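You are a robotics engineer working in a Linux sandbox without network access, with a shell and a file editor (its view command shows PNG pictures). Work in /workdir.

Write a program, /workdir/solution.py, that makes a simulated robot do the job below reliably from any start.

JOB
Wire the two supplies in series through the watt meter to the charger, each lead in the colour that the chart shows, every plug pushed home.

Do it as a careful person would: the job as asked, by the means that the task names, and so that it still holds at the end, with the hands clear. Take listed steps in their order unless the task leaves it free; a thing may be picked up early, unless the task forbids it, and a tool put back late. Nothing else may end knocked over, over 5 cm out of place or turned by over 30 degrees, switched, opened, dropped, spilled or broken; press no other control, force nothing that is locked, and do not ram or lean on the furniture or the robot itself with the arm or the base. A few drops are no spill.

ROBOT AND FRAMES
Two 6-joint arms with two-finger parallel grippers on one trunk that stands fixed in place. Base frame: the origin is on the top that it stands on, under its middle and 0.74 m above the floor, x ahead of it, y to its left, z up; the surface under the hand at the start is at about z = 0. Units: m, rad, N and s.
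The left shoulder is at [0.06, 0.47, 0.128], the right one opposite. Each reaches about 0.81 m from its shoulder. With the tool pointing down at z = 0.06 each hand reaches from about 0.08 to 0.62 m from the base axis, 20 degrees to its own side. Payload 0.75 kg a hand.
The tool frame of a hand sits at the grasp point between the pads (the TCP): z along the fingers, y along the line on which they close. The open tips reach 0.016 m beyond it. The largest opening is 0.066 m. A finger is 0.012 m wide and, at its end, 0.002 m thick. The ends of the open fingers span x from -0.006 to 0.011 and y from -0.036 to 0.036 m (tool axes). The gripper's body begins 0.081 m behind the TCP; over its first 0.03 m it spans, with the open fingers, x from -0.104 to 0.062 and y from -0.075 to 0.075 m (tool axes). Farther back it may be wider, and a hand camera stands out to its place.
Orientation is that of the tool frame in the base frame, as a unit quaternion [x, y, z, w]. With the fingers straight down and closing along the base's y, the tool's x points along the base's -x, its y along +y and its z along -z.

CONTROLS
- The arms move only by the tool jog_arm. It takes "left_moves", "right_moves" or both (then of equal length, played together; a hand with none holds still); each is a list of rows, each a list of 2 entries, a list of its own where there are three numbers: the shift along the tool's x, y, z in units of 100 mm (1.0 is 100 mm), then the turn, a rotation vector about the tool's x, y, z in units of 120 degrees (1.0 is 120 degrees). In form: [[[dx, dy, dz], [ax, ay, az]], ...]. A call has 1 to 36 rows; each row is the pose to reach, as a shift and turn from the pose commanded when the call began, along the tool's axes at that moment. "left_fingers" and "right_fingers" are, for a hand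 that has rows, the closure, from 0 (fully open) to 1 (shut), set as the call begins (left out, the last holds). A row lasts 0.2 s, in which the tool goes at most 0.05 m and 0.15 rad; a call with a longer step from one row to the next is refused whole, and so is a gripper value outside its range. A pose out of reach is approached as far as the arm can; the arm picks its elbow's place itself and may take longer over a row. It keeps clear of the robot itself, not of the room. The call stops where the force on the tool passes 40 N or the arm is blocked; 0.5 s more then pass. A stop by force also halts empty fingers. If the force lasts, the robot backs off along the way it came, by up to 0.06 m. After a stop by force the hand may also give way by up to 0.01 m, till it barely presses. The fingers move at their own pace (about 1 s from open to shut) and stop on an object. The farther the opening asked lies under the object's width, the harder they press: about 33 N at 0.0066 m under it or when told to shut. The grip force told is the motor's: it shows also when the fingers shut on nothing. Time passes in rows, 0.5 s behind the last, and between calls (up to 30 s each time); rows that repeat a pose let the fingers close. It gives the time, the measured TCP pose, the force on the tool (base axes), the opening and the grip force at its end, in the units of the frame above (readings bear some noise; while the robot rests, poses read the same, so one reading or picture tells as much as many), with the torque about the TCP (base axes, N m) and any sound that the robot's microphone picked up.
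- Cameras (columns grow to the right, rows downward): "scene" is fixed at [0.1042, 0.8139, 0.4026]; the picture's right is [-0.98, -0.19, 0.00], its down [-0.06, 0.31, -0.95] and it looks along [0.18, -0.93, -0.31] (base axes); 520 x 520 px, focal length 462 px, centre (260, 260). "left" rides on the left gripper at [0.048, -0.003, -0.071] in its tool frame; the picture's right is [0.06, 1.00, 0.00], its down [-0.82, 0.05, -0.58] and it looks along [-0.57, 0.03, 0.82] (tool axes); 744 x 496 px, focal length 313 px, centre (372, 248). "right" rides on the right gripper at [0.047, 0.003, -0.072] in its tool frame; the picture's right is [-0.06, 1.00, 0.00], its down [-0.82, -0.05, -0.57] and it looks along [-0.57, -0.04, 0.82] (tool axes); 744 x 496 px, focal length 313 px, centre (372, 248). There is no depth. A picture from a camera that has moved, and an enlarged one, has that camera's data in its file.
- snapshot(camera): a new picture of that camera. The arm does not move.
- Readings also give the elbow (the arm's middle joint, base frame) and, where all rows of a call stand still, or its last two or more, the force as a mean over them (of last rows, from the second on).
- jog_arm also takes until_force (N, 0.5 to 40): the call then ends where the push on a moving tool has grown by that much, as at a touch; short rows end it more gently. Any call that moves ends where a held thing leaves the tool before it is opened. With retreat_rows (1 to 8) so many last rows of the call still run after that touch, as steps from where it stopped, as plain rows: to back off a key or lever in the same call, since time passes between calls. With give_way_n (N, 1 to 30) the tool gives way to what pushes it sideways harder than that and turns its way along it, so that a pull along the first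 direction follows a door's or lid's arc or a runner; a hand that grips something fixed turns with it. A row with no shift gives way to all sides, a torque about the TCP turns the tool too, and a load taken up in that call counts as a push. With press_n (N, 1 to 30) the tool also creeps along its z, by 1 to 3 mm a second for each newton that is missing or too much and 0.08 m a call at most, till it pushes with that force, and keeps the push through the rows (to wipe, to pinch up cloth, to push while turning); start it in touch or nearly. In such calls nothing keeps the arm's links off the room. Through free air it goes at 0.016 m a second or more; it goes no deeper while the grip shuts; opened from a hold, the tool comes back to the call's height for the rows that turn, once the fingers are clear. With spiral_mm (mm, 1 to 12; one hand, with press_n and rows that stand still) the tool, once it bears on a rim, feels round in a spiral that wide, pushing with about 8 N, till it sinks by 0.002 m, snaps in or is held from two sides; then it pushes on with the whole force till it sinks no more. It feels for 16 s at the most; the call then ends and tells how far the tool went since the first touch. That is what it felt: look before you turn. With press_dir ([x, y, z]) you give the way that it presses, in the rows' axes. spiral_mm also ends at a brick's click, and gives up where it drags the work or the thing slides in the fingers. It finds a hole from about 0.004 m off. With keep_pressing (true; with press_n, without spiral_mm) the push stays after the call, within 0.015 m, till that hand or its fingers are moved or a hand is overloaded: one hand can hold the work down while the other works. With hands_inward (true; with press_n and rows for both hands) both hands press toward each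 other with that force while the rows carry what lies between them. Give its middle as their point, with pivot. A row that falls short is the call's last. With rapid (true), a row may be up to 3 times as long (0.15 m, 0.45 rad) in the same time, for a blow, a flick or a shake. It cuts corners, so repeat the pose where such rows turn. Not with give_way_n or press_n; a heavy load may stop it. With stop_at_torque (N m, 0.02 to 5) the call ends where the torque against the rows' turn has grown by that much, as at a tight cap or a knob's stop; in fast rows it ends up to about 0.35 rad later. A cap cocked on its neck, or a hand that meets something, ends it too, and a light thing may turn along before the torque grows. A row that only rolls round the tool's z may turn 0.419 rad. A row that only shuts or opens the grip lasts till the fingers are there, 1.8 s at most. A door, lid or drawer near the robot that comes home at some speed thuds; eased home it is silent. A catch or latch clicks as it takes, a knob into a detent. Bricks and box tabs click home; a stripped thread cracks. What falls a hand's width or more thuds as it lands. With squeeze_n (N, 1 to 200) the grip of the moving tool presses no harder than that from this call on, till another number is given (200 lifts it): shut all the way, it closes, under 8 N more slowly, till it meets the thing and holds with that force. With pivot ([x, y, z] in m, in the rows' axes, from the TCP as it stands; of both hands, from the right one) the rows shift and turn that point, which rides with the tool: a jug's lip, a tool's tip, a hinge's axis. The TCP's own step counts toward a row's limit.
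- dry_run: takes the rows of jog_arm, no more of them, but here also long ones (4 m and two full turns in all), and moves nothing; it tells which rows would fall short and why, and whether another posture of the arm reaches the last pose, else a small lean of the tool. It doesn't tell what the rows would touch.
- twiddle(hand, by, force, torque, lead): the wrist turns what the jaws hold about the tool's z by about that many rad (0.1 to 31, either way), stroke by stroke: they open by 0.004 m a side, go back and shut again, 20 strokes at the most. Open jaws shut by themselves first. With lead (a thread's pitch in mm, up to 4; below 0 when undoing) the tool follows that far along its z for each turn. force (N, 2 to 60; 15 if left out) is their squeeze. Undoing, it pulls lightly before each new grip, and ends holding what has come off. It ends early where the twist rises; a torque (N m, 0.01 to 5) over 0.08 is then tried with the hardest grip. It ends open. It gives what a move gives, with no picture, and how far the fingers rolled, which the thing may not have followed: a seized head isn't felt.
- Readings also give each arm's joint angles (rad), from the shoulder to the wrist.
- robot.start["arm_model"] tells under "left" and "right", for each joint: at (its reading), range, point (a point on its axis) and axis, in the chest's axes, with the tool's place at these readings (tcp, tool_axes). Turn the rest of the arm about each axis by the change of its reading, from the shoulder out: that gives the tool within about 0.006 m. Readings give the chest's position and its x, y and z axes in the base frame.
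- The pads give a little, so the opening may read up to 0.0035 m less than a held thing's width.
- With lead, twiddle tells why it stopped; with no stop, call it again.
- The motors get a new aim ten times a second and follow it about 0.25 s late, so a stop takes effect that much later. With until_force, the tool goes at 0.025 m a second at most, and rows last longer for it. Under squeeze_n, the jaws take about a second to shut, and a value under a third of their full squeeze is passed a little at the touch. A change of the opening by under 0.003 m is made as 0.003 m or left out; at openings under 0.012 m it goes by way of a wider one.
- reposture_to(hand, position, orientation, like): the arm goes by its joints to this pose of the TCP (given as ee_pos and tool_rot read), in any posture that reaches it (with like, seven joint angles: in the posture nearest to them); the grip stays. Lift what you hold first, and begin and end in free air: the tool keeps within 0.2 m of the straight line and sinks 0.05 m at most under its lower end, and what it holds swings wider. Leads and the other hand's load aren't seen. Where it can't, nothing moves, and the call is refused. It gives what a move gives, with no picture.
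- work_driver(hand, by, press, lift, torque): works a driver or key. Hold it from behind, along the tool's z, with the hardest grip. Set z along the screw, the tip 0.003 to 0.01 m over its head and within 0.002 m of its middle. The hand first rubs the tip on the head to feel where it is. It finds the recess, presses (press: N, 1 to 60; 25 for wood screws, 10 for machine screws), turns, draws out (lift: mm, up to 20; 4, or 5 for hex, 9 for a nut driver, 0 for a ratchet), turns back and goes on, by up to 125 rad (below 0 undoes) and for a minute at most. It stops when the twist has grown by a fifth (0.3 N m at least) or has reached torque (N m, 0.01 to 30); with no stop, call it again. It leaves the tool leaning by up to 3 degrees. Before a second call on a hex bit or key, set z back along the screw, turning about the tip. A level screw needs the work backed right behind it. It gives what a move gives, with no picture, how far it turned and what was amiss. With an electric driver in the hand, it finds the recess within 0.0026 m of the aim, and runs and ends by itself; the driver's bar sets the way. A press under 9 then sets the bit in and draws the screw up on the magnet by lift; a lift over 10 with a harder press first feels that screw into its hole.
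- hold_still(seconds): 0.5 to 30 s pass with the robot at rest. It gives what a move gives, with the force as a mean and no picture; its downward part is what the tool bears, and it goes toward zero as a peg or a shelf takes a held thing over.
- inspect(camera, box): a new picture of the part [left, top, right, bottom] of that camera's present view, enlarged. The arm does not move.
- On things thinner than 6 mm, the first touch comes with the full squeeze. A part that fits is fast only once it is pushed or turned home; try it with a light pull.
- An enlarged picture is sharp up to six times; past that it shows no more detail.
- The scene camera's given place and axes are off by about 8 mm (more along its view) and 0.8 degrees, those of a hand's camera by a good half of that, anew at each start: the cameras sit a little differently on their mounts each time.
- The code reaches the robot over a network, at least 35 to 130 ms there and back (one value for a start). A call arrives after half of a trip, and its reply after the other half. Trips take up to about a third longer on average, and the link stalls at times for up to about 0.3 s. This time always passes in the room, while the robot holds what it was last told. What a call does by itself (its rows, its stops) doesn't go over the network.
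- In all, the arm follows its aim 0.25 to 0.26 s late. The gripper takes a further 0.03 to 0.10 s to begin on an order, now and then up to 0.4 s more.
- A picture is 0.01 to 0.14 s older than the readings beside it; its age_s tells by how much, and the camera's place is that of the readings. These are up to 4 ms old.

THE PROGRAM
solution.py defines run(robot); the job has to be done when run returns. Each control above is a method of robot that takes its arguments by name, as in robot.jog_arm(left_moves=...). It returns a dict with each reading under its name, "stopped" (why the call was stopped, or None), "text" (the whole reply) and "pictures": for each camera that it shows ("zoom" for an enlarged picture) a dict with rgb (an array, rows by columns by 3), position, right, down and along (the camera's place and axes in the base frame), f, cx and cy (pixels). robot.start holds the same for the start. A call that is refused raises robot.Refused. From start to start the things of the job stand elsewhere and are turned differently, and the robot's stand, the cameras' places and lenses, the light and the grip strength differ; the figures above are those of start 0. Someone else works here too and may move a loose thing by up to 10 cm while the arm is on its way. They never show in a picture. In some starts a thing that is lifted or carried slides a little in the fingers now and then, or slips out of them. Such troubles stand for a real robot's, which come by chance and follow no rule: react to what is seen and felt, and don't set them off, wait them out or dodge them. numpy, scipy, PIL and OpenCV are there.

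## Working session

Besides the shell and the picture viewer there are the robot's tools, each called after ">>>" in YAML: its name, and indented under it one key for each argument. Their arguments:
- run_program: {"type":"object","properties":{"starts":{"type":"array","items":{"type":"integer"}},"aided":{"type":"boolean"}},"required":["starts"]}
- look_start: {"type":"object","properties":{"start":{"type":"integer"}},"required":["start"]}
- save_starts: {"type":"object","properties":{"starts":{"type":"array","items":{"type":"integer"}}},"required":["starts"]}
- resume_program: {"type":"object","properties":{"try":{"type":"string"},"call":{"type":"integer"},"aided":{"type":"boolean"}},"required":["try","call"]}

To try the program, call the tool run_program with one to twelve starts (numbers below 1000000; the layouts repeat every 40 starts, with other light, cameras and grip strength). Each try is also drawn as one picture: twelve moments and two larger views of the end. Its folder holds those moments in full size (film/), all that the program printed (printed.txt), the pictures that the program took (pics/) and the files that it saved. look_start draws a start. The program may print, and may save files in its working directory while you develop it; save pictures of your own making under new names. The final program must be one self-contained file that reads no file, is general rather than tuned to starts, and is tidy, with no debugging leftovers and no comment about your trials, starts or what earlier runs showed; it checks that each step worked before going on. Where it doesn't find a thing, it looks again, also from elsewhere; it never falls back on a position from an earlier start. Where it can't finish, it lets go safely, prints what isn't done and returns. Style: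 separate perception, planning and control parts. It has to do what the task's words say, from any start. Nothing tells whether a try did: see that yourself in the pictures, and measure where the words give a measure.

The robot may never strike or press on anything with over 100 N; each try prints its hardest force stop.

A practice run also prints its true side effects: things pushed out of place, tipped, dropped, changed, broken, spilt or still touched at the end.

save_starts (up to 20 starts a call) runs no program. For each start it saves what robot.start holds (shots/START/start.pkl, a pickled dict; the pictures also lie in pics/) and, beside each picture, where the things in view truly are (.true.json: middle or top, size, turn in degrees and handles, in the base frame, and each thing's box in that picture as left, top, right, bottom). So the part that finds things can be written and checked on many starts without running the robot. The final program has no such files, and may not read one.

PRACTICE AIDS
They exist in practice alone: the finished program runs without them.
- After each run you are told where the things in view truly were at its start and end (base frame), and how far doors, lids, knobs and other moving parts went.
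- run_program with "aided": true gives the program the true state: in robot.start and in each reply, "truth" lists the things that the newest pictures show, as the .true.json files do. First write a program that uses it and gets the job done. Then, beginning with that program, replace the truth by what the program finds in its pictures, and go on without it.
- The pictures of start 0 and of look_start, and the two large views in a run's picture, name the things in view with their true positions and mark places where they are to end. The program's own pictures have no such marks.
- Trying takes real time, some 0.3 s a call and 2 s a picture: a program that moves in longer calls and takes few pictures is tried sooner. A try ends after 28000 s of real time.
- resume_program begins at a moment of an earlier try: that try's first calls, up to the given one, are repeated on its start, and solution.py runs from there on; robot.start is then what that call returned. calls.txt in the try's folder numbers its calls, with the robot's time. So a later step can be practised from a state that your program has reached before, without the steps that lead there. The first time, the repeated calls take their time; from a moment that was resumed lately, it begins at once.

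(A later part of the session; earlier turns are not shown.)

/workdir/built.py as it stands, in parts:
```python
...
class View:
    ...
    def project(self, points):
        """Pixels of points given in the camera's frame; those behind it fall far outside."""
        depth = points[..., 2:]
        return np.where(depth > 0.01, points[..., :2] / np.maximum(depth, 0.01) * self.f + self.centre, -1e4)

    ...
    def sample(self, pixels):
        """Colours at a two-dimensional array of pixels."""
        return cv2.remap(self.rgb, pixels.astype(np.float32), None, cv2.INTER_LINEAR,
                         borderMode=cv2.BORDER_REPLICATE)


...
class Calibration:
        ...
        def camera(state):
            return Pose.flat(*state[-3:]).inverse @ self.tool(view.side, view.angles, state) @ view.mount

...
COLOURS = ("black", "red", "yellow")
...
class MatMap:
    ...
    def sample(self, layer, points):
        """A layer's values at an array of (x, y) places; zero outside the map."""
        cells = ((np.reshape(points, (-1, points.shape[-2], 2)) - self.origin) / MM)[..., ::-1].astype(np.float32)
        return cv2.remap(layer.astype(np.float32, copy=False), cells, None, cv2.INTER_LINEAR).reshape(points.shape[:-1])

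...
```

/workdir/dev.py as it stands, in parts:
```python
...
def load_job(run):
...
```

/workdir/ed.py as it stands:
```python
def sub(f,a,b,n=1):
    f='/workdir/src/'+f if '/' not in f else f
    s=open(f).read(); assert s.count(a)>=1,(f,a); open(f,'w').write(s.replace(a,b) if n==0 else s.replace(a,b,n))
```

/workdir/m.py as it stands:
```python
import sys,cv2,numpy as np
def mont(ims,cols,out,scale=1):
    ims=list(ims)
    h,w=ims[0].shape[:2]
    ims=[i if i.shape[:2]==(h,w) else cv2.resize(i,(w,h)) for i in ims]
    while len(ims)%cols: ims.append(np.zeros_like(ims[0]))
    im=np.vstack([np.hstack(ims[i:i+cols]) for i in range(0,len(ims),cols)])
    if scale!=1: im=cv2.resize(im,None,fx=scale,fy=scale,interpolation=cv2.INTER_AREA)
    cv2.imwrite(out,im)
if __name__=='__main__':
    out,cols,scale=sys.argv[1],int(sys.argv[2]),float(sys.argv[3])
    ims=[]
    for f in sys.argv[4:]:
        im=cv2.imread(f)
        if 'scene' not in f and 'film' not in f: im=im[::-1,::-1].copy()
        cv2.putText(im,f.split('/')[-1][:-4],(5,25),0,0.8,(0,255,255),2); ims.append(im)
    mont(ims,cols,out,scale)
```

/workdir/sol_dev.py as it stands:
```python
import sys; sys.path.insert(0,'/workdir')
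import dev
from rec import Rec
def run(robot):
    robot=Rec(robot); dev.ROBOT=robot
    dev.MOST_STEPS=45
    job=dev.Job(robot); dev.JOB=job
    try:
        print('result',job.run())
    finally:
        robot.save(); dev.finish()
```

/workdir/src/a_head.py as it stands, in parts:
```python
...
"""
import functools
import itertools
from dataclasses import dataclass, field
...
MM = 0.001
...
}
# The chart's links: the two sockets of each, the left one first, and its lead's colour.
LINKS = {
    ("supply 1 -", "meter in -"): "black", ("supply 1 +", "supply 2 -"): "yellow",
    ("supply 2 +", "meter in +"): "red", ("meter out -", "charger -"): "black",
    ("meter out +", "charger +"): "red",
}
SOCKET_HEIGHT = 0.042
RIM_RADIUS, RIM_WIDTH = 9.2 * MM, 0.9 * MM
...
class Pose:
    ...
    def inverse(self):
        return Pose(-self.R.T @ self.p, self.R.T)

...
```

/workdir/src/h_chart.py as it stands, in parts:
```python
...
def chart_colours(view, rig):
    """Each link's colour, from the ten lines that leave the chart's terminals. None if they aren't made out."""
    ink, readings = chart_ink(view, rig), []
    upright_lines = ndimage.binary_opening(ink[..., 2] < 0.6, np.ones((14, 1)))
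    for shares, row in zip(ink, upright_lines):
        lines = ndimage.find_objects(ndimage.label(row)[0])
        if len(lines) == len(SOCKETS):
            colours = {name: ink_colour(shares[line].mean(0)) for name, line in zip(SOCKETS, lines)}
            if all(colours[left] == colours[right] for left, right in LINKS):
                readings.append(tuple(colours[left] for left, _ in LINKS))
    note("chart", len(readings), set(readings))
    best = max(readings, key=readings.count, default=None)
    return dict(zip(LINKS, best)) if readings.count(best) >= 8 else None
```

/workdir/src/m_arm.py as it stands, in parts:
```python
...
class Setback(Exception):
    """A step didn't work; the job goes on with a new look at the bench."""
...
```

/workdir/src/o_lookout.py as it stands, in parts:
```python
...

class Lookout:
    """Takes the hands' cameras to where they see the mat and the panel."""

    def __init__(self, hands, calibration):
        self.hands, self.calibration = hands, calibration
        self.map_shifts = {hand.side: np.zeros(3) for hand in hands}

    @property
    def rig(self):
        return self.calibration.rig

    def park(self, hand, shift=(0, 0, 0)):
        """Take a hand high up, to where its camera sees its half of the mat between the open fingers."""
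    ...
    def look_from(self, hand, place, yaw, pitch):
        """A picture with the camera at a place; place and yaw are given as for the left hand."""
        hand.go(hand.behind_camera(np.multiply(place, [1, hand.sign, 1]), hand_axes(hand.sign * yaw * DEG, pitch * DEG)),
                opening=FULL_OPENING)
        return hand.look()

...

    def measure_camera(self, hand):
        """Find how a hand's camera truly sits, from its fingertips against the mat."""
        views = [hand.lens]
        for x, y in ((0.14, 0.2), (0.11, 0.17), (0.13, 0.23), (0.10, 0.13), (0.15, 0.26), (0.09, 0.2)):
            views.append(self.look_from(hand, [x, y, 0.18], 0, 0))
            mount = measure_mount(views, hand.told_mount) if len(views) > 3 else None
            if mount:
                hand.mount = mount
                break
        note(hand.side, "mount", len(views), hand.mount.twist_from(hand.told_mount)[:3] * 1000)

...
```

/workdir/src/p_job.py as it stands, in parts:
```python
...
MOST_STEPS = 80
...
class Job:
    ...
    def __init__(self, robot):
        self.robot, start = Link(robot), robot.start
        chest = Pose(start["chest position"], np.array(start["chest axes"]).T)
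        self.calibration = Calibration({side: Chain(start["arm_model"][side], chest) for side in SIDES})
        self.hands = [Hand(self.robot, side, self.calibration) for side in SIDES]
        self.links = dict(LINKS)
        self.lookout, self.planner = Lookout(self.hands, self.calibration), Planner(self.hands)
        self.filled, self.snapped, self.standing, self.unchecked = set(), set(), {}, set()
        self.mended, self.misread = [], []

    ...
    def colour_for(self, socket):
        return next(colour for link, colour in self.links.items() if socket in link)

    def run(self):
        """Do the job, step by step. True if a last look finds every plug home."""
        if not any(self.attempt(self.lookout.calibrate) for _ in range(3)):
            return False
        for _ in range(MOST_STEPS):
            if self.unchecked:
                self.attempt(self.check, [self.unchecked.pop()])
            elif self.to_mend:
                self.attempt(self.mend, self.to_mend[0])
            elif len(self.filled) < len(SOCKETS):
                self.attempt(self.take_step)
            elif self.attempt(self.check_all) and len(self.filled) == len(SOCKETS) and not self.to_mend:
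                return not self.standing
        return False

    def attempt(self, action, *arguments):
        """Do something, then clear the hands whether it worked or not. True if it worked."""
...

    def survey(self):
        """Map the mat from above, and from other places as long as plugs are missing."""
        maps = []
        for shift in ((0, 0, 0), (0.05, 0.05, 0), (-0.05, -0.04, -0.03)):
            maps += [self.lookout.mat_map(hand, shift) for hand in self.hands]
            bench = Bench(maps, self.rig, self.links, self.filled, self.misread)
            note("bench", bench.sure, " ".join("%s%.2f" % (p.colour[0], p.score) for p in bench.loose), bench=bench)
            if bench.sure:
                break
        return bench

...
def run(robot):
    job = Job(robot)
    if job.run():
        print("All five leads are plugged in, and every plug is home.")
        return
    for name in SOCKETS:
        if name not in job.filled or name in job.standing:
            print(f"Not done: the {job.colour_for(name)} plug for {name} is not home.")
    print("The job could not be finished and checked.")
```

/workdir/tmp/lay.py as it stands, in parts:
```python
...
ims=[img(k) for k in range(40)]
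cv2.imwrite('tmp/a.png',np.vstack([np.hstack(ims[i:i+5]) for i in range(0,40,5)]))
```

>>> run_program:
  starts: [45,43,70,62,61,53,54,50]
  aided: true

```text
start 45: the program ran to its end; ended at 15 s after 9 calls; force stops 0; side effects: none; picture: runs/033_start45/film.png
truly, at the start (base frame, m): yellow lead middle [0.204, 0.304, 0.006]; yellow banana plug middle [0.282, 0.236, 0.007], turned -148.0 degrees; yellow banana plug middle [0.239, 0.203, 0.007], turned -145.0 degrees; black lead middle [0.208, 0.308, 0.028]; black banana plug middle [0.278, 0.379, 0.007], turned -55.0 degrees; black banana plug middle [0.312, 0.317, 0.009], turned 6.0 degrees; red lead middle [0.176, -0.011, 0.003]; red banana plug middle [0.283, -0.003, 0.007], turned -103.0 degrees; red banana plug middle [0.268, -0.063, 0.007], turned -103.0 degrees; black lead middle [0.17, 0.083, 0.003]; black banana plug middle [0.263, 0.132, 0.007], turned -78.0 degrees; black banana plug middle [0.276, 0.072, 0.007], turned -79.0 degrees; red lead middle [0.319, -0.243, 0.003]; red banana plug middle [0.425, -0.227, 0.007], turned -98.0 degrees; red banana plug middle [0.416, -0.288, 0.007], turned -98.0 degrees; charging rig middle [0.451, 0.112, 0.043], turned -90.0 degrees
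truly, at the end (base frame, m): yellow lead middle [0.204, 0.304, 0.006]; yellow banana plug middle [0.282, 0.236, 0.007], turned -148.0 degrees; yellow banana plug middle [0.239, 0.203, 0.007], turned -145.0 degrees; black lead middle [0.208, 0.308, 0.028]; black banana plug middle [0.278, 0.379, 0.007], turned -55.0 degrees; black banana plug middle [0.312, 0.317, 0.009], turned 6.0 degrees; red lead middle [0.176, -0.011, 0.003]; red banana plug middle [0.283, -0.003, 0.007], turned -103.0 degrees; red banana plug middle [0.268, -0.063, 0.007], turned -103.0 degrees; black lead middle [0.17, 0.083, 0.003]; black banana plug middle [0.263, 0.132, 0.007], turned -78.0 degrees; black banana plug middle [0.276, 0.072, 0.007], turned -79.0 degrees; red lead middle [0.319, -0.243, 0.003]; red banana plug middle [0.425, -0.227, 0.007], turned -98.0 degrees; red banana plug middle [0.416, -0.288, 0.007], turned -98.0 degrees; charging rig middle [0.451, 0.112, 0.043], turned -90.0 degrees
0.03 ['black', 'yellow', 'red', 'black', 'red'] [0.36 0.12 0.  ]
0.09 ['black', 'yellow', 'red', 'black', 'red'] [0.36 0.12 0.  ]
-0.02 None [0.36 0.12 0.  ]
filled 0 steps 0 retries 0 again 0 setbacks 0

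start 43: the program ran to its end; ended at 15 s after 9 calls; force stops 0; side effects: none; picture: runs/033_start43/film.png
truly, at the start (base frame, m): yellow lead middle [0.153, 0.125, 0.005]; yellow banana plug middle [0.253, 0.156, 0.007], turned -88.0 degrees; yellow banana plug middle [0.256, 0.108, 0.007], turned -85.0 degrees; black lead middle [0.169, 0.205, 0.003]; black banana plug middle [0.236, 0.288, 0.007], turned -56.0 degrees; black banana plug middle [0.27, 0.237, 0.007], turned -56.0 degrees; red lead middle [0.181, -0.096, 0.003]; red banana plug middle [0.275, -0.048, 0.007], turned -80.0 degrees; red banana plug middle [0.286, -0.109, 0.007], turned -80.0 degrees; black lead middle [0.191, -0.001, 0.003]; black banana plug middle [0.276, 0.064, 0.007], turned -69.0 degrees; black banana plug middle [0.298, 0.006, 0.007], turned -69.0 degrees; red lead middle [0.153, -0.208, 0.003]; red banana plug middle [0.257, -0.188, 0.007], turned -96.0 degrees; charging rig middle [0.455, 0.077, 0.043], turned -92.0 degrees; wiring chart middle [0.613, 0.02, 0.162], turned -90.0 degrees
truly, at the end (base frame, m): yellow lead middle [0.153, 0.125, 0.005]; yellow banana plug middle [0.253, 0.156, 0.007], turned -88.0 degrees; yellow banana plug middle [0.256, 0.108, 0.007], turned -85.0 degrees; black lead middle [0.169, 0.205, 0.003]; black banana plug middle [0.236, 0.288, 0.007], turned -56.0 degrees; black banana plug middle [0.27, 0.237, 0.007], turned -56.0 degrees; red lead middle [0.181, -0.096, 0.003]; red banana plug middle [0.275, -0.048, 0.007], turned -80.0 degrees; red banana plug middle [0.286, -0.109, 0.007], turned -80.0 degrees; black lead middle [0.191, -0.001, 0.003]; black banana plug middle [0.276, 0.064, 0.007],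 turned -69.0 degrees; black banana plug middle [0.298, 0.006, 0.007], turned -69.0 degrees; red lead middle [0.153, -0.208, 0.003]; red banana plug middle [0.257, -0.188, 0.007], turned -96.0 degrees; red banana plug middle [0.251, -0.25, 0.007], turned -96.0 degrees; charging rig middle [0.455, 0.077, 0.043], turned -92.0 degrees
0.03 None [0.37 0.07 0.  ]
0.09 None [0.37 0.07 0.  ]
-0.02 ['black', 'yellow', 'red', 'black', 'red'] [0.37 0.07 0.  ]
filled 0 steps 0 retries 0 again 0 setbacks 0

start 70: the program ran to its end; ended at 14 s after 9 calls; force stops 0; side effects: none; picture: runs/033_start70/film.png
truly, at the start (base frame, m): yellow lead middle [0.138, 0.206, 0.004]; yellow banana plug middle [0.234, 0.143, 0.007], turned -136.0 degrees; yellow banana plug middle [0.182, 0.121, 0.007], turned -129.0 degrees; black lead middle [0.125, 0.213, 0.006]; black banana plug middle [0.179, 0.299, 0.007], turned -54.0 degrees; black banana plug middle [0.24, 0.239, 0.007], turned -67.0 degrees; red lead middle [0.153, -0.092, 0.003]; red banana plug middle [0.255, -0.061, 0.007], turned -90.0 degrees; red banana plug middle [0.254, -0.123, 0.007], turned -90.0 degrees; black lead middle [0.117, 0.028, 0.003]; black banana plug middle [0.216, 0.067, 0.007], turned -86.0 degrees; black banana plug middle [0.221, 0.005, 0.007], turned -86.0 degrees; red lead middle [0.156, -0.191, 0.003]; red banana plug middle [0.257, -0.159, 0.007], turned -89.0 degrees; red banana plug middle [0.258, -0.221, 0.007], turned -89.0 degrees; charging rig middle [0.412, 0.037, 0.043], turned -90.0 degrees
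truly, at the end (base frame, m): yellow lead middle [0.138, 0.206, 0.004]; yellow banana plug middle [0.234, 0.143, 0.007], turned -136.0 degrees; yellow banana plug middle [0.182, 0.121, 0.007], turned -129.0 degrees; black lead middle [0.125, 0.213, 0.006]; black banana plug middle [0.179, 0.299, 0.007], turned -54.0 degrees; black banana plug middle [0.24, 0.239, 0.007], turned -67.0 degrees; red lead middle [0.153, -0.092, 0.003]; red banana plug middle [0.255, -0.061, 0.007], turned -90.0 degrees; red banana plug middle [0.254, -0.123, 0.007], turned -90.0 degrees; black lead middle [0.117, 0.028, 0.003]; black banana plug middle [0.216, 0.067, 0.007], turned -86.0 degrees; black banana plug middle [0.221, 0.005, 0.007], turned -86.0 degrees; red lead middle [0.156, -0.191, 0.003]; red banana plug middle [0.257, -0.159, 0.007], turned -89.0 degrees; red banana plug middle [0.258, -0.221, 0.007], turned -89.0 degrees; charging rig middle [0.412, 0.037, 0.043], turned -90.0 degrees
0.03 ['black', 'yellow', 'red', 'black', 'red'] [0.32 0.04 0.  ]
0.09 None [0.32 0.04 0.  ]
-0.02 None [0.32 0.04 0.  ]
filled 0 steps 0 retries 0 again 0 setbacks 0

start 62: the program ran to its end; ended at 15 s after 9 calls; force stops 0; side effects: none; picture: runs/033_start62/film.png
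truly, at the start (base frame, m): yellow lead middle [0.184, 0.267, 0.003]; yellow banana plug middle [0.29, 0.253, 0.007], turned -113.0 degrees; yellow banana plug middle [0.264, 0.197, 0.007], turned -114.0 degrees; black lead middle [0.16, 0.347, 0.029]; black banana plug middle [0.248, 0.389, 0.007], turned 6.0 degrees; black banana plug middle [0.262, 0.329, 0.009], turned -10.0 degrees; red lead middle [0.158, -0.023, 0.003]; red banana plug middle [0.257, 0.016, 0.007], turned -85.0 degrees; red banana plug middle [0.262, -0.046, 0.007], turned -85.0 degrees; black lead middle [0.207, 0.135, 0.003]; black banana plug middle [0.314, 0.138, 0.007], turned -105.0 degrees; black banana plug middle [0.298, 0.079, 0.007], turned -105.0 degrees; red lead middle [0.192, -0.109, 0.003]; red banana plug middle [0.293, -0.077, 0.007], turned -90.0 degrees; red banana plug middle [0.294, -0.139, 0.007], turned -90.0 degrees; servo deck middle [0.415, -0.457, 0.01], turned -90.0 degrees
truly, at the end (base frame, m): yellow lead middle [0.184, 0.267, 0.003]; yellow banana plug middle [0.29, 0.253, 0.007], turned -113.0 degrees; yellow banana plug middle [0.264, 0.197, 0.007], turned -114.0 degrees; black lead middle [0.16, 0.347, 0.029]; black banana plug middle [0.248, 0.389, 0.007], turned 6.0 degrees; black banana plug middle [0.262, 0.329, 0.009], turned -10.0 degrees; red lead middle [0.158, -0.023, 0.003]; red banana plug middle [0.257, 0.016, 0.007], turned -85.0 degrees; red banana plug middle [0.262, -0.046, 0.007], turned -85.0 degrees; black lead middle [0.207, 0.135, 0.003]; black banana plug middle [0.314, 0.138, 0.007], turned -105.0 degrees; black banana plug middle [0.298, 0.079, 0.007], turned -105.0 degrees; red lead middle [0.192, -0.109, 0.003]; red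 banana plug middle [0.293, -0.077, 0.007], turned -90.0 degrees; red banana plug middle [0.294, -0.139, 0.007], turned -90.0 degrees; charging rig middle [0.45, 0.106, 0.043], turned -89.0 degrees
0.03 None [0.36 0.1  0.  ]
0.09 None [0.36 0.1  0.  ]
-0.02 None [0.36 0.1  0.  ]
filled 0 steps 0 retries 0 again 0 setbacks 0

start 61: the program ran to its end; ended at 14 s after 9 calls; force stops 0; side effects: none; picture: runs/033_start61/film.png
truly, at the start (base frame, m): yellow lead middle [0.197, 0.168, 0.003]; yellow banana plug middle [0.272, 0.243, 0.007], turned -62.0 degrees; yellow banana plug middle [0.301, 0.188, 0.007], turned -62.0 degrees; black lead middle [0.323, 0.358, 0.003]; black banana plug middle [0.405, 0.426, 0.007], turned -67.0 degrees; black banana plug middle [0.429, 0.369, 0.007], turned -67.0 degrees; red lead middle [0.216, 0.064, 0.003]; red banana plug middle [0.331, 0.066, 0.007], turned -102.0 degrees; red banana plug middle [0.296, 0.004, 0.007], turned -106.0 degrees; black lead middle [0.213, 0.07, 0.006]; black banana plug middle [0.314, 0.101, 0.007], turned -90.0 degrees; black banana plug middle [0.315, 0.041, 0.007], turned -88.0 degrees; red lead middle [0.195, -0.203, 0.003]; red banana plug middle [0.293, -0.162, 0.007], turned -84.0 degrees; red banana plug middle [0.299, -0.223, 0.007], turned -84.0 degrees; charging rig middle [0.457, 0.032, 0.043], turned -89.0 degrees
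truly, at the end (base frame, m): yellow lead middle [0.197, 0.168, 0.003]; yellow banana plug middle [0.272, 0.243, 0.007], turned -62.0 degrees; yellow banana plug middle [0.301, 0.188, 0.007], turned -62.0 degrees; black lead middle [0.323, 0.358, 0.003]; black banana plug middle [0.405, 0.426, 0.007], turned -67.0 degrees; black banana plug middle [0.429, 0.369, 0.007], turned -67.0 degrees; red lead middle [0.216, 0.064, 0.003]; red banana plug middle [0.331, 0.066, 0.007], turned -102.0 degrees; red banana plug middle [0.296, 0.004, 0.007], turned -106.0 degrees; black lead middle [0.213, 0.07, 0.006]; black banana plug middle [0.314, 0.101, 0.007], turned -90.0 degrees; black banana plug middle [0.315, 0.041, 0.007], turned -88.0 degrees; red lead middle [0.195, -0.203, 0.003]; red banana plug middle [0.293, -0.162, 0.007], turned -84.0 degrees; red banana plug middle [0.299, -0.223, 0.007], turned -84.0 degrees; charging rig middle [0.457, 0.032, 0.043], turned -89.0 degrees
0.03 ['black', 'yellow', 'red', 'black', 'red'] [0.37 0.05 0.  ]
0.09 ['black', 'yellow', 'red', 'black', 'red'] [0.37 0.05 0.  ]
-0.02 ['black', 'yellow', 'red', 'black', 'red'] [0.37 0.05 0.  ]
filled 0 steps 0 retries 0 again 0 setbacks 0

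start 53: the program ran to its end; ended at 14 s after 9 calls; force stops 0; side effects: none; picture: runs/033_start53/film.png
truly, at the start (base frame, m): yellow lead middle [0.159, 0.104, 0.005]; yellow banana plug middle [0.242, 0.172, 0.007], turned -66.0 degrees; yellow banana plug middle [0.264, 0.114, 0.007], turned -69.0 degrees; black lead middle [0.155, 0.237, 0.003]; black banana plug middle [0.229, 0.313, 0.007], turned -61.0 degrees; black banana plug middle [0.259, 0.259, 0.007], turned -61.0 degrees; red lead middle [0.165, -0.095, 0.003]; red banana plug middle [0.26, -0.047, 0.007], turned -80.0 degrees; red banana plug middle [0.271, -0.108, 0.007], turned -80.0 degrees; black lead middle [0.209, 0.053, 0.003]; black banana plug middle [0.315, 0.059, 0.007], turned -104.0 degrees; black banana plug middle [0.301, -0.002, 0.007], turned -102.0 degrees; red lead middle [0.146, -0.26, 0.003]; red banana plug middle [0.243, -0.215, 0.007], turned -82.0 degrees; red banana plug middle [0.251, -0.276, 0.007], turned -82.0 degrees; charging rig middle [0.452, 0.021, 0.043], turned -89.0 degrees
truly, at the end (base frame, m): yellow lead middle [0.159, 0.104, 0.005]; yellow banana plug middle [0.242, 0.172, 0.007], turned -66.0 degrees; yellow banana plug middle [0.264, 0.114, 0.007], turned -69.0 degrees; black lead middle [0.155, 0.237, 0.003]; black banana plug middle [0.229, 0.313, 0.007], turned -61.0 degrees; black banana plug middle [0.259, 0.259, 0.007], turned -61.0 degrees; red lead middle [0.165, -0.095, 0.003]; red banana plug middle [0.26, -0.047, 0.007], turned -80.0 degrees; red banana plug middle [0.271, -0.108, 0.007], turned -80.0 degrees; black lead middle [0.209, 0.053, 0.003]; black banana plug middle [0.315, 0.059, 0.007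], turned -104.0 degrees; black banana plug middle [0.301, -0.002, 0.007], turned -102.0 degrees; red lead middle [0.146, -0.26, 0.003]; red banana plug middle [0.243, -0.215, 0.007], turned -82.0 degrees; red banana plug middle [0.251, -0.276, 0.007], turned -82.0 degrees; charging rig middle [0.452, 0.021, 0.043], turned -89.0 degrees
0.03 ['black', 'yellow', 'red', 'black', 'red'] [0.38 0.02 0.  ]
0.09 None [0.38 0.02 0.  ]
-0.02 None [0.38 0.02 0.  ]
filled 0 steps 0 retries 0 again 0 setbacks 0

start 54: the program ran to its end; ended at 14 s after 9 calls; force stops 0; side effects: none; picture: runs/033_start54/film.png
truly, at the start (base frame, m): yellow lead middle [0.206, 0.142, 0.003]; yellow banana plug middle [0.297, 0.197, 0.007], turned -76.0 degrees; yellow banana plug middle [0.312, 0.136, 0.007], turned -76.0 degrees; black lead middle [0.113, 0.173, 0.004]; black banana plug middle [0.207, 0.223, 0.007], turned -80.0 degrees; black banana plug middle [0.22, 0.16, 0.007], turned -80.0 degrees; red banana plug middle [0.251, -0.049, 0.007], turned -104.0 degrees; red banana plug middle [0.237, -0.109, 0.007], turned -104.0 degrees; black lead middle [0.205, 0.037, 0.003]; black banana plug middle [0.3, 0.085, 0.007], turned -80.0 degrees; black banana plug middle [0.31, 0.024, 0.007], turned -80.0 degrees; red banana plug middle [0.285, -0.233, 0.007], turned -117.0 degrees; red banana plug middle [0.256, -0.288, 0.007], turned -117.0 degrees; charging rig middle [0.449, 0.004, 0.043], turned -90.0 degrees; wiring chart middle [0.605, 0.03, 0.162], turned -91.0 degrees
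truly, at the end (base frame, m): yellow lead middle [0.206, 0.142, 0.003]; yellow banana plug middle [0.297, 0.197, 0.007], turned -76.0 degrees; yellow banana plug middle [0.312, 0.136, 0.007], turned -76.0 degrees; black lead middle [0.113, 0.173, 0.004]; black banana plug middle [0.207, 0.223, 0.007], turned -80.0 degrees; black banana plug middle [0.22, 0.16, 0.007], turned -80.0 degrees; red lead middle [0.145, -0.055, 0.003]; red banana plug middle [0.251, -0.049, 0.007], turned -104.0 degrees; red banana plug middle [0.237, -0.109, 0.007], turned -104.0 degrees; black lead middle [0.205, 0.037, 0.003]; black banana plug middle [0.3, 0.085, 0.007], turned -80.0 degrees; black banana plug middle [0.31, 0.024, 0.007], turned -80.0 degrees; red lead middle [0.18, -0.214, 0.003]; red banana plug middle [0.285, -0.233, 0.007], turned -117.0 degrees; red banana plug middle [0.256, -0.288, 0.007], turned -117.0 degrees; charging rig middle [0.449, 0.004, 0.043], turned -90.0 degrees
0.03 ['black', 'yellow', 'red', 'black', 'red'] [0.36 0.01 0.  ]
0.09 ['black', 'yellow', 'red', 'black', 'red'] [0.36 0.01 0.  ]
-0.02 None [0.36 0.01 0.  ]
filled 0 steps 0 retries 0 again 0 setbacks 0

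start 50: the program ran to its end; ended at 14 s after 9 calls; force stops 0; side effects: none; picture: runs/033_start50/film.png
truly, at the start (base frame, m): yellow lead middle [0.196, 0.099, 0.003]; yellow banana plug middle [0.294, 0.149, 0.007], turned -77.0 degrees; yellow banana plug middle [0.299, 0.085, 0.007], turned -80.0 degrees; black lead middle [0.277, 0.335, 0.003]; black banana plug middle [0.377, 0.371, 0.007], turned -87.0 degrees; black banana plug middle [0.38, 0.31, 0.007], turned -87.0 degrees; red lead middle [0.2, -0.097, 0.003]; red banana plug middle [0.302, -0.067, 0.007], turned -90.0 degrees; red banana plug middle [0.302, -0.129, 0.007], turned -90.0 degrees; black lead middle [0.202, -0.04, 0.029]; black banana plug middle [0.287, 0.014, 0.009], turned -148.0 degrees; black banana plug middle [0.302, -0.043, 0.007], turned -163.0 degrees; red lead middle [0.21, -0.245, 0.003]; red banana plug middle [0.313, -0.219, 0.007], turned -93.0 degrees; red banana plug middle [0.31, -0.281, 0.007], turned -93.0 degrees; charging rig middle [0.463, -0.022, 0.043], turned -91.0 degrees
truly, at the end (base frame, m): yellow lead middle [0.196, 0.099, 0.003]; yellow banana plug middle [0.294, 0.149, 0.007], turned -77.0 degrees; yellow banana plug middle [0.299, 0.085, 0.007], turned -80.0 degrees; black lead middle [0.277, 0.335, 0.003]; black banana plug middle [0.377, 0.371, 0.007], turned -87.0 degrees; black banana plug middle [0.38, 0.31, 0.007], turned -87.0 degrees; red lead middle [0.2, -0.097, 0.003]; red banana plug middle [0.302, -0.067, 0.007], turned -90.0 degrees; red banana plug middle [0.302, -0.129, 0.007], turned -90.0 degrees; black lead middle [0.202, -0.04, 0.029]; black banana plug middle [0.287, 0.014, 0.009],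 turned -148.0 degrees; black banana plug middle [0.302, -0.043, 0.007], turned -163.0 degrees; red lead middle [0.21, -0.245, 0.003]; red banana plug middle [0.313, -0.219, 0.007], turned -93.0 degrees; red banana plug middle [0.31, -0.281, 0.007], turned -93.0 degrees; charging rig middle [0.463, -0.022, 0.043], turned -91.0 degrees
0.03 ['black', 'yellow', 'red', 'black', 'red'] [ 0.38 -0.02  0.  ]
0.09 None [ 0.38 -0.02  0.  ]
-0.02 None [ 0.38 -0.02  0.  ]
filled 0 steps 0 retries 0 again 0 setbacks 0
```

```bash
cd /workdir && cat > tmp/x.py <<'EOF'
from dev import *
import dev,io,contextlib
rows=[]
for run in sorted(glob.glob('runs/033_*')):
    job,vs,L=load_job(run); ims=[]
    for v in vs[-3:]:
        z,y=np.mgrid[0.28:0.12:-MM,0.36:-0.30:-MM]; pts=np.stack([np.full_like(y,job.rig.p[0]+CHART_BEHIND),y,z],-1)
        im=v.sample(v.project(v.camera.inverse(pts)))[...,::-1].clip(0,255).astype('u1').copy()
        with contextlib.redirect_stdout(io.StringIO()): ok=chart_colours(v,job.rig)
        cv2.putText(im,run[14:]+(' ok' if ok else ' NO'),(3,18),0,.6,(0,255,0),2); ims.append(im[:,:620])
    rows.append(np.hstack(ims))
cv2.imwrite('tmp/a.png',np.vstack(rows))
EOF
python3 - < tmp/x.py
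```

```text
(no output)
```

View /workdir/tmp/a.png

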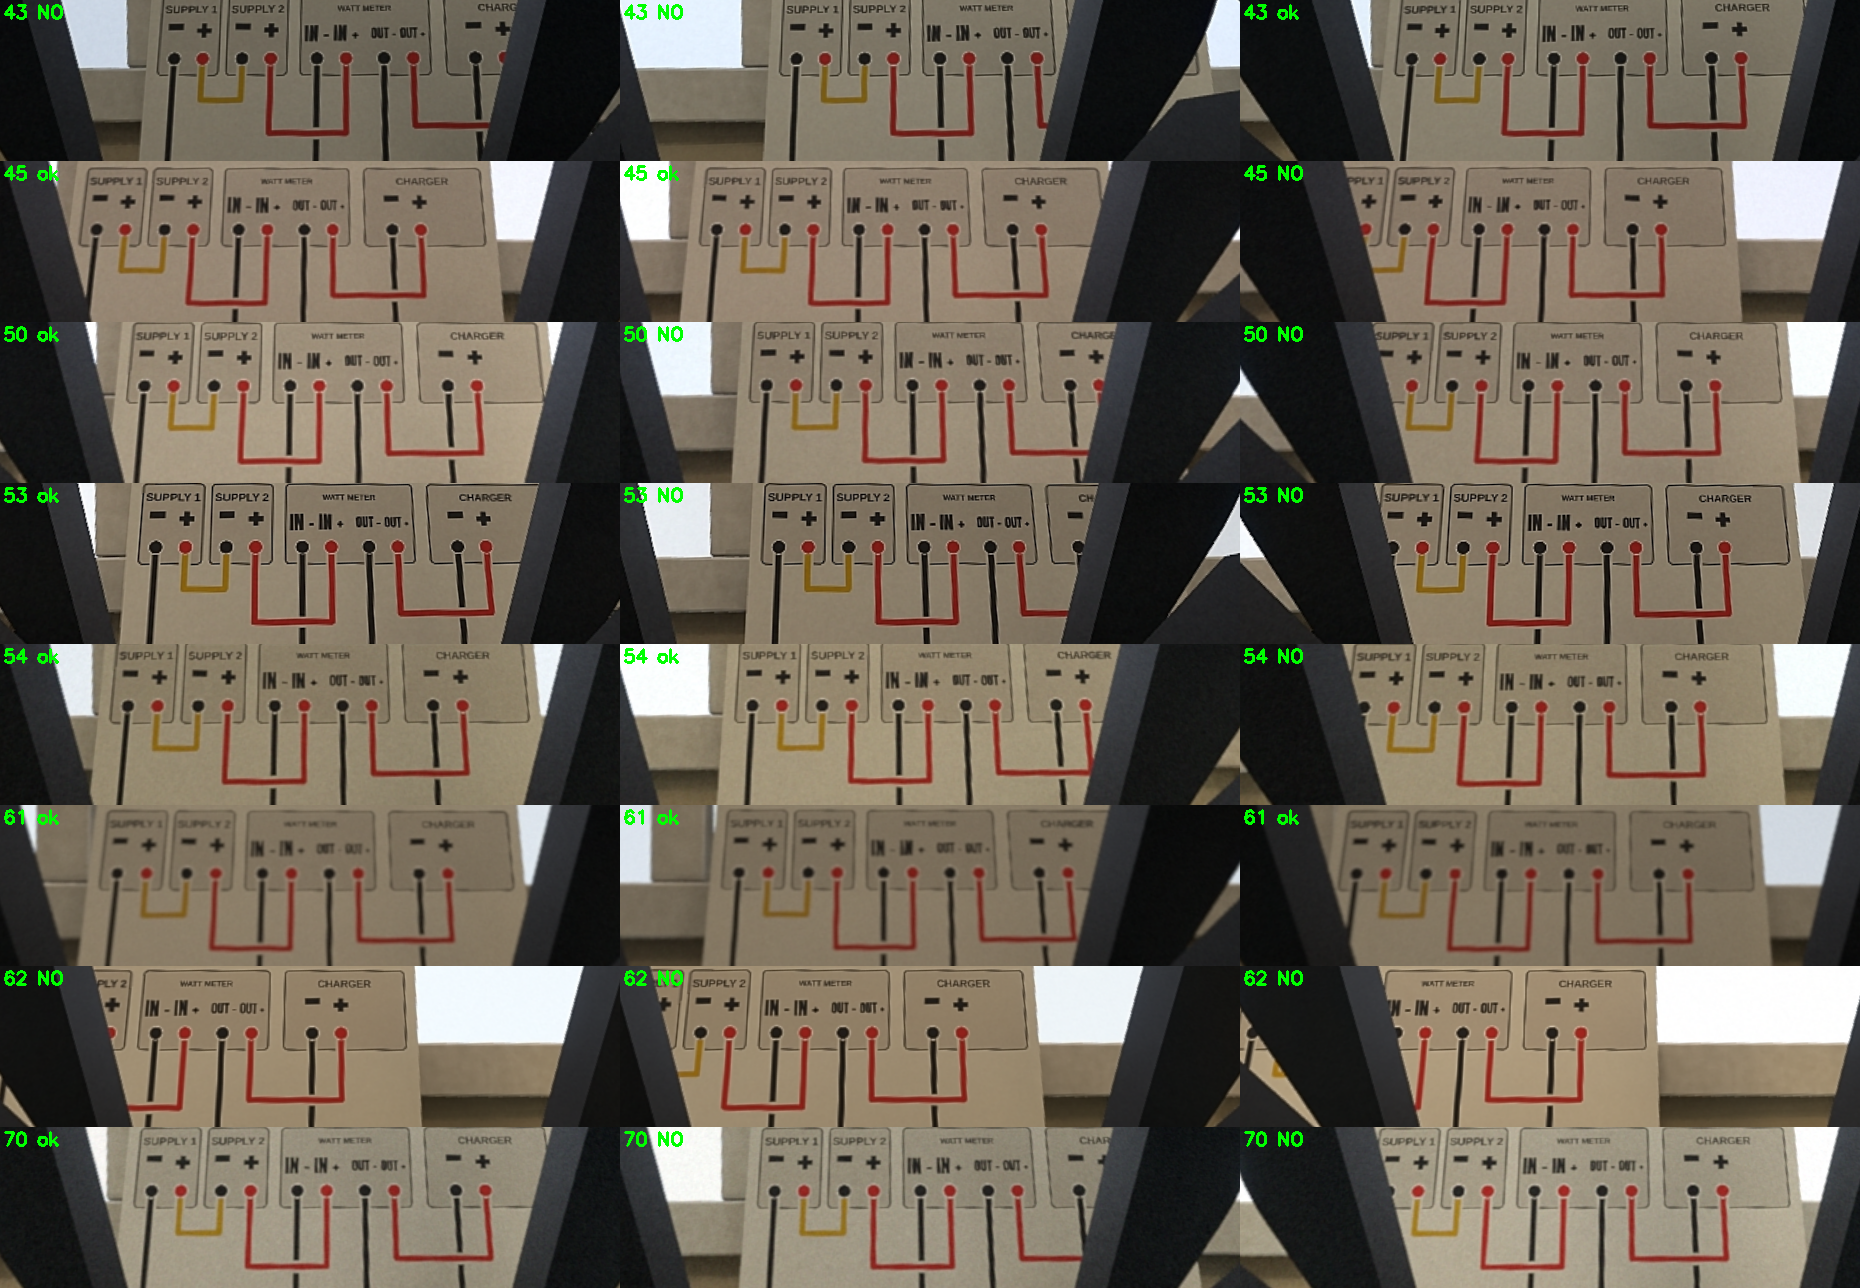

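```bash
cd /workdir && python3 - <<'EOF'
from ed import sub
sub('a_head.py','''# The chart's links: the two sockets of each, the left one first, and its lead's colour.
LINKS = {
    ("supply 1 -", "meter in -"): "black", ("supply 1 +", "supply 2 -"): "yellow",
    ("supply 2 +", "meter in +"): "red", ("meter out -", "charger -"): "black",
    ("meter out +", "charger +"): "red",
}
''','''# The series circuit: the two sockets of each link, the left one first.
LINKS = (("supply 1 -", "meter in -"), ("supply 1 +", "supply 2 -"), ("supply 2 +", "meter in +"),
         ("meter out -", "charger -"), ("meter out +", "charger +"))
''')
sub('h_chart.py','''0.36:-0.30:-MM]''','''0.5:-0.4:-MM]''')
sub('h_chart.py','''            if all(colours[left] == colours[right] for left, right in LINKS):
                readings.append(tuple(colours[left] for left, _ in LINKS))
''','''            reading = tuple(colours[left] for left, right in LINKS if colours[left] == colours[right])
            if len(reading) == len(LINKS) and max(map(reading.count, COLOURS)) <= 2:
                readings.append(reading)
''')
open('src/h_chart.py','a').write('''

def customary_colours():
    """Each link's colour by custom: red for plus, black for minus, and the third for a series link."""
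    return {(left, right): {"++": "red", "--": "black"}.get(left[-1] + right[-1], "yellow") for left, right in LINKS}
''')
sub('o_lookout.py','''    def measure_camera(self, hand):''','''    def read_chart(self):
        """Pan over the chart till all of it shows between the fingers. None if it can't be read."""
        for hand in self.hands:
            for place, yaw in itertools.product(CHART_VIEWS, (0, 9, -9, 18, -18, 27)):
                with contextlib.suppress(Setback):
                    if colours := chart_colours(self.look_from(hand, place, yaw, 30), self.rig):
                        return colours
            self.park(hand)
        return None

    def measure_camera(self, hand):''')
sub('o_lookout.py','''

class Lookout:''','''CHART_VIEWS = ([0.12, 0.04, 0.2], [0.1, 0.14, 0.22])


class Lookout:''')
sub('a_head.py','''import functools
''','''import contextlib
import functools
''')
sub('p_job.py','''        self.links = dict(LINKS)
''','''        self.links = customary_colours()
''')
sub('p_job.py','''            return False
        for _ in range(MOST_STEPS):''','''            return False
        if not self.attempt(self.take_colours):
            print("The chart could not be read; the leads get the customary colours.")
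        for _ in range(MOST_STEPS):''')
sub('p_job.py','''    def survey(self):''','''    def take_colours(self):
        colours = self.lookout.read_chart()
        if colours is None:
            raise Setback("the chart was not made out")
        self.links = colours

    def survey(self):''')
sub('p_job.py','''the {job.colour_for(name)} plug for {name} is not home.''','''the {job.colour_for(name)} plug for {name} is not home.''')
EOF
python3 build.py; grep -n "LINKS" src/*.py; cp sol_dev.py solution.py
```

```text
unused ['loose']
2241 lines; 32 over 120
src/a_head.py:35:LINKS = (("supply 1 -", "meter in -"), ("supply 1 +", "supply 2 -"), ("supply 2 +", "meter in +"),
src/h_chart.py:33:            reading = tuple(colours[left] for left, right in LINKS if colours[left] == colours[right])
src/h_chart.py:34:            if len(reading) == len(LINKS) and max(map(reading.count, COLOURS)) <= 2:
src/h_chart.py:38:    return dict(zip(LINKS, best)) if readings.count(best) >= 8 else None
src/h_chart.py:43:    return {(left, right): {"++": "red", "--": "black"}.get(left[-1] + right[-1], "yellow") for left, right in LINKS}
```

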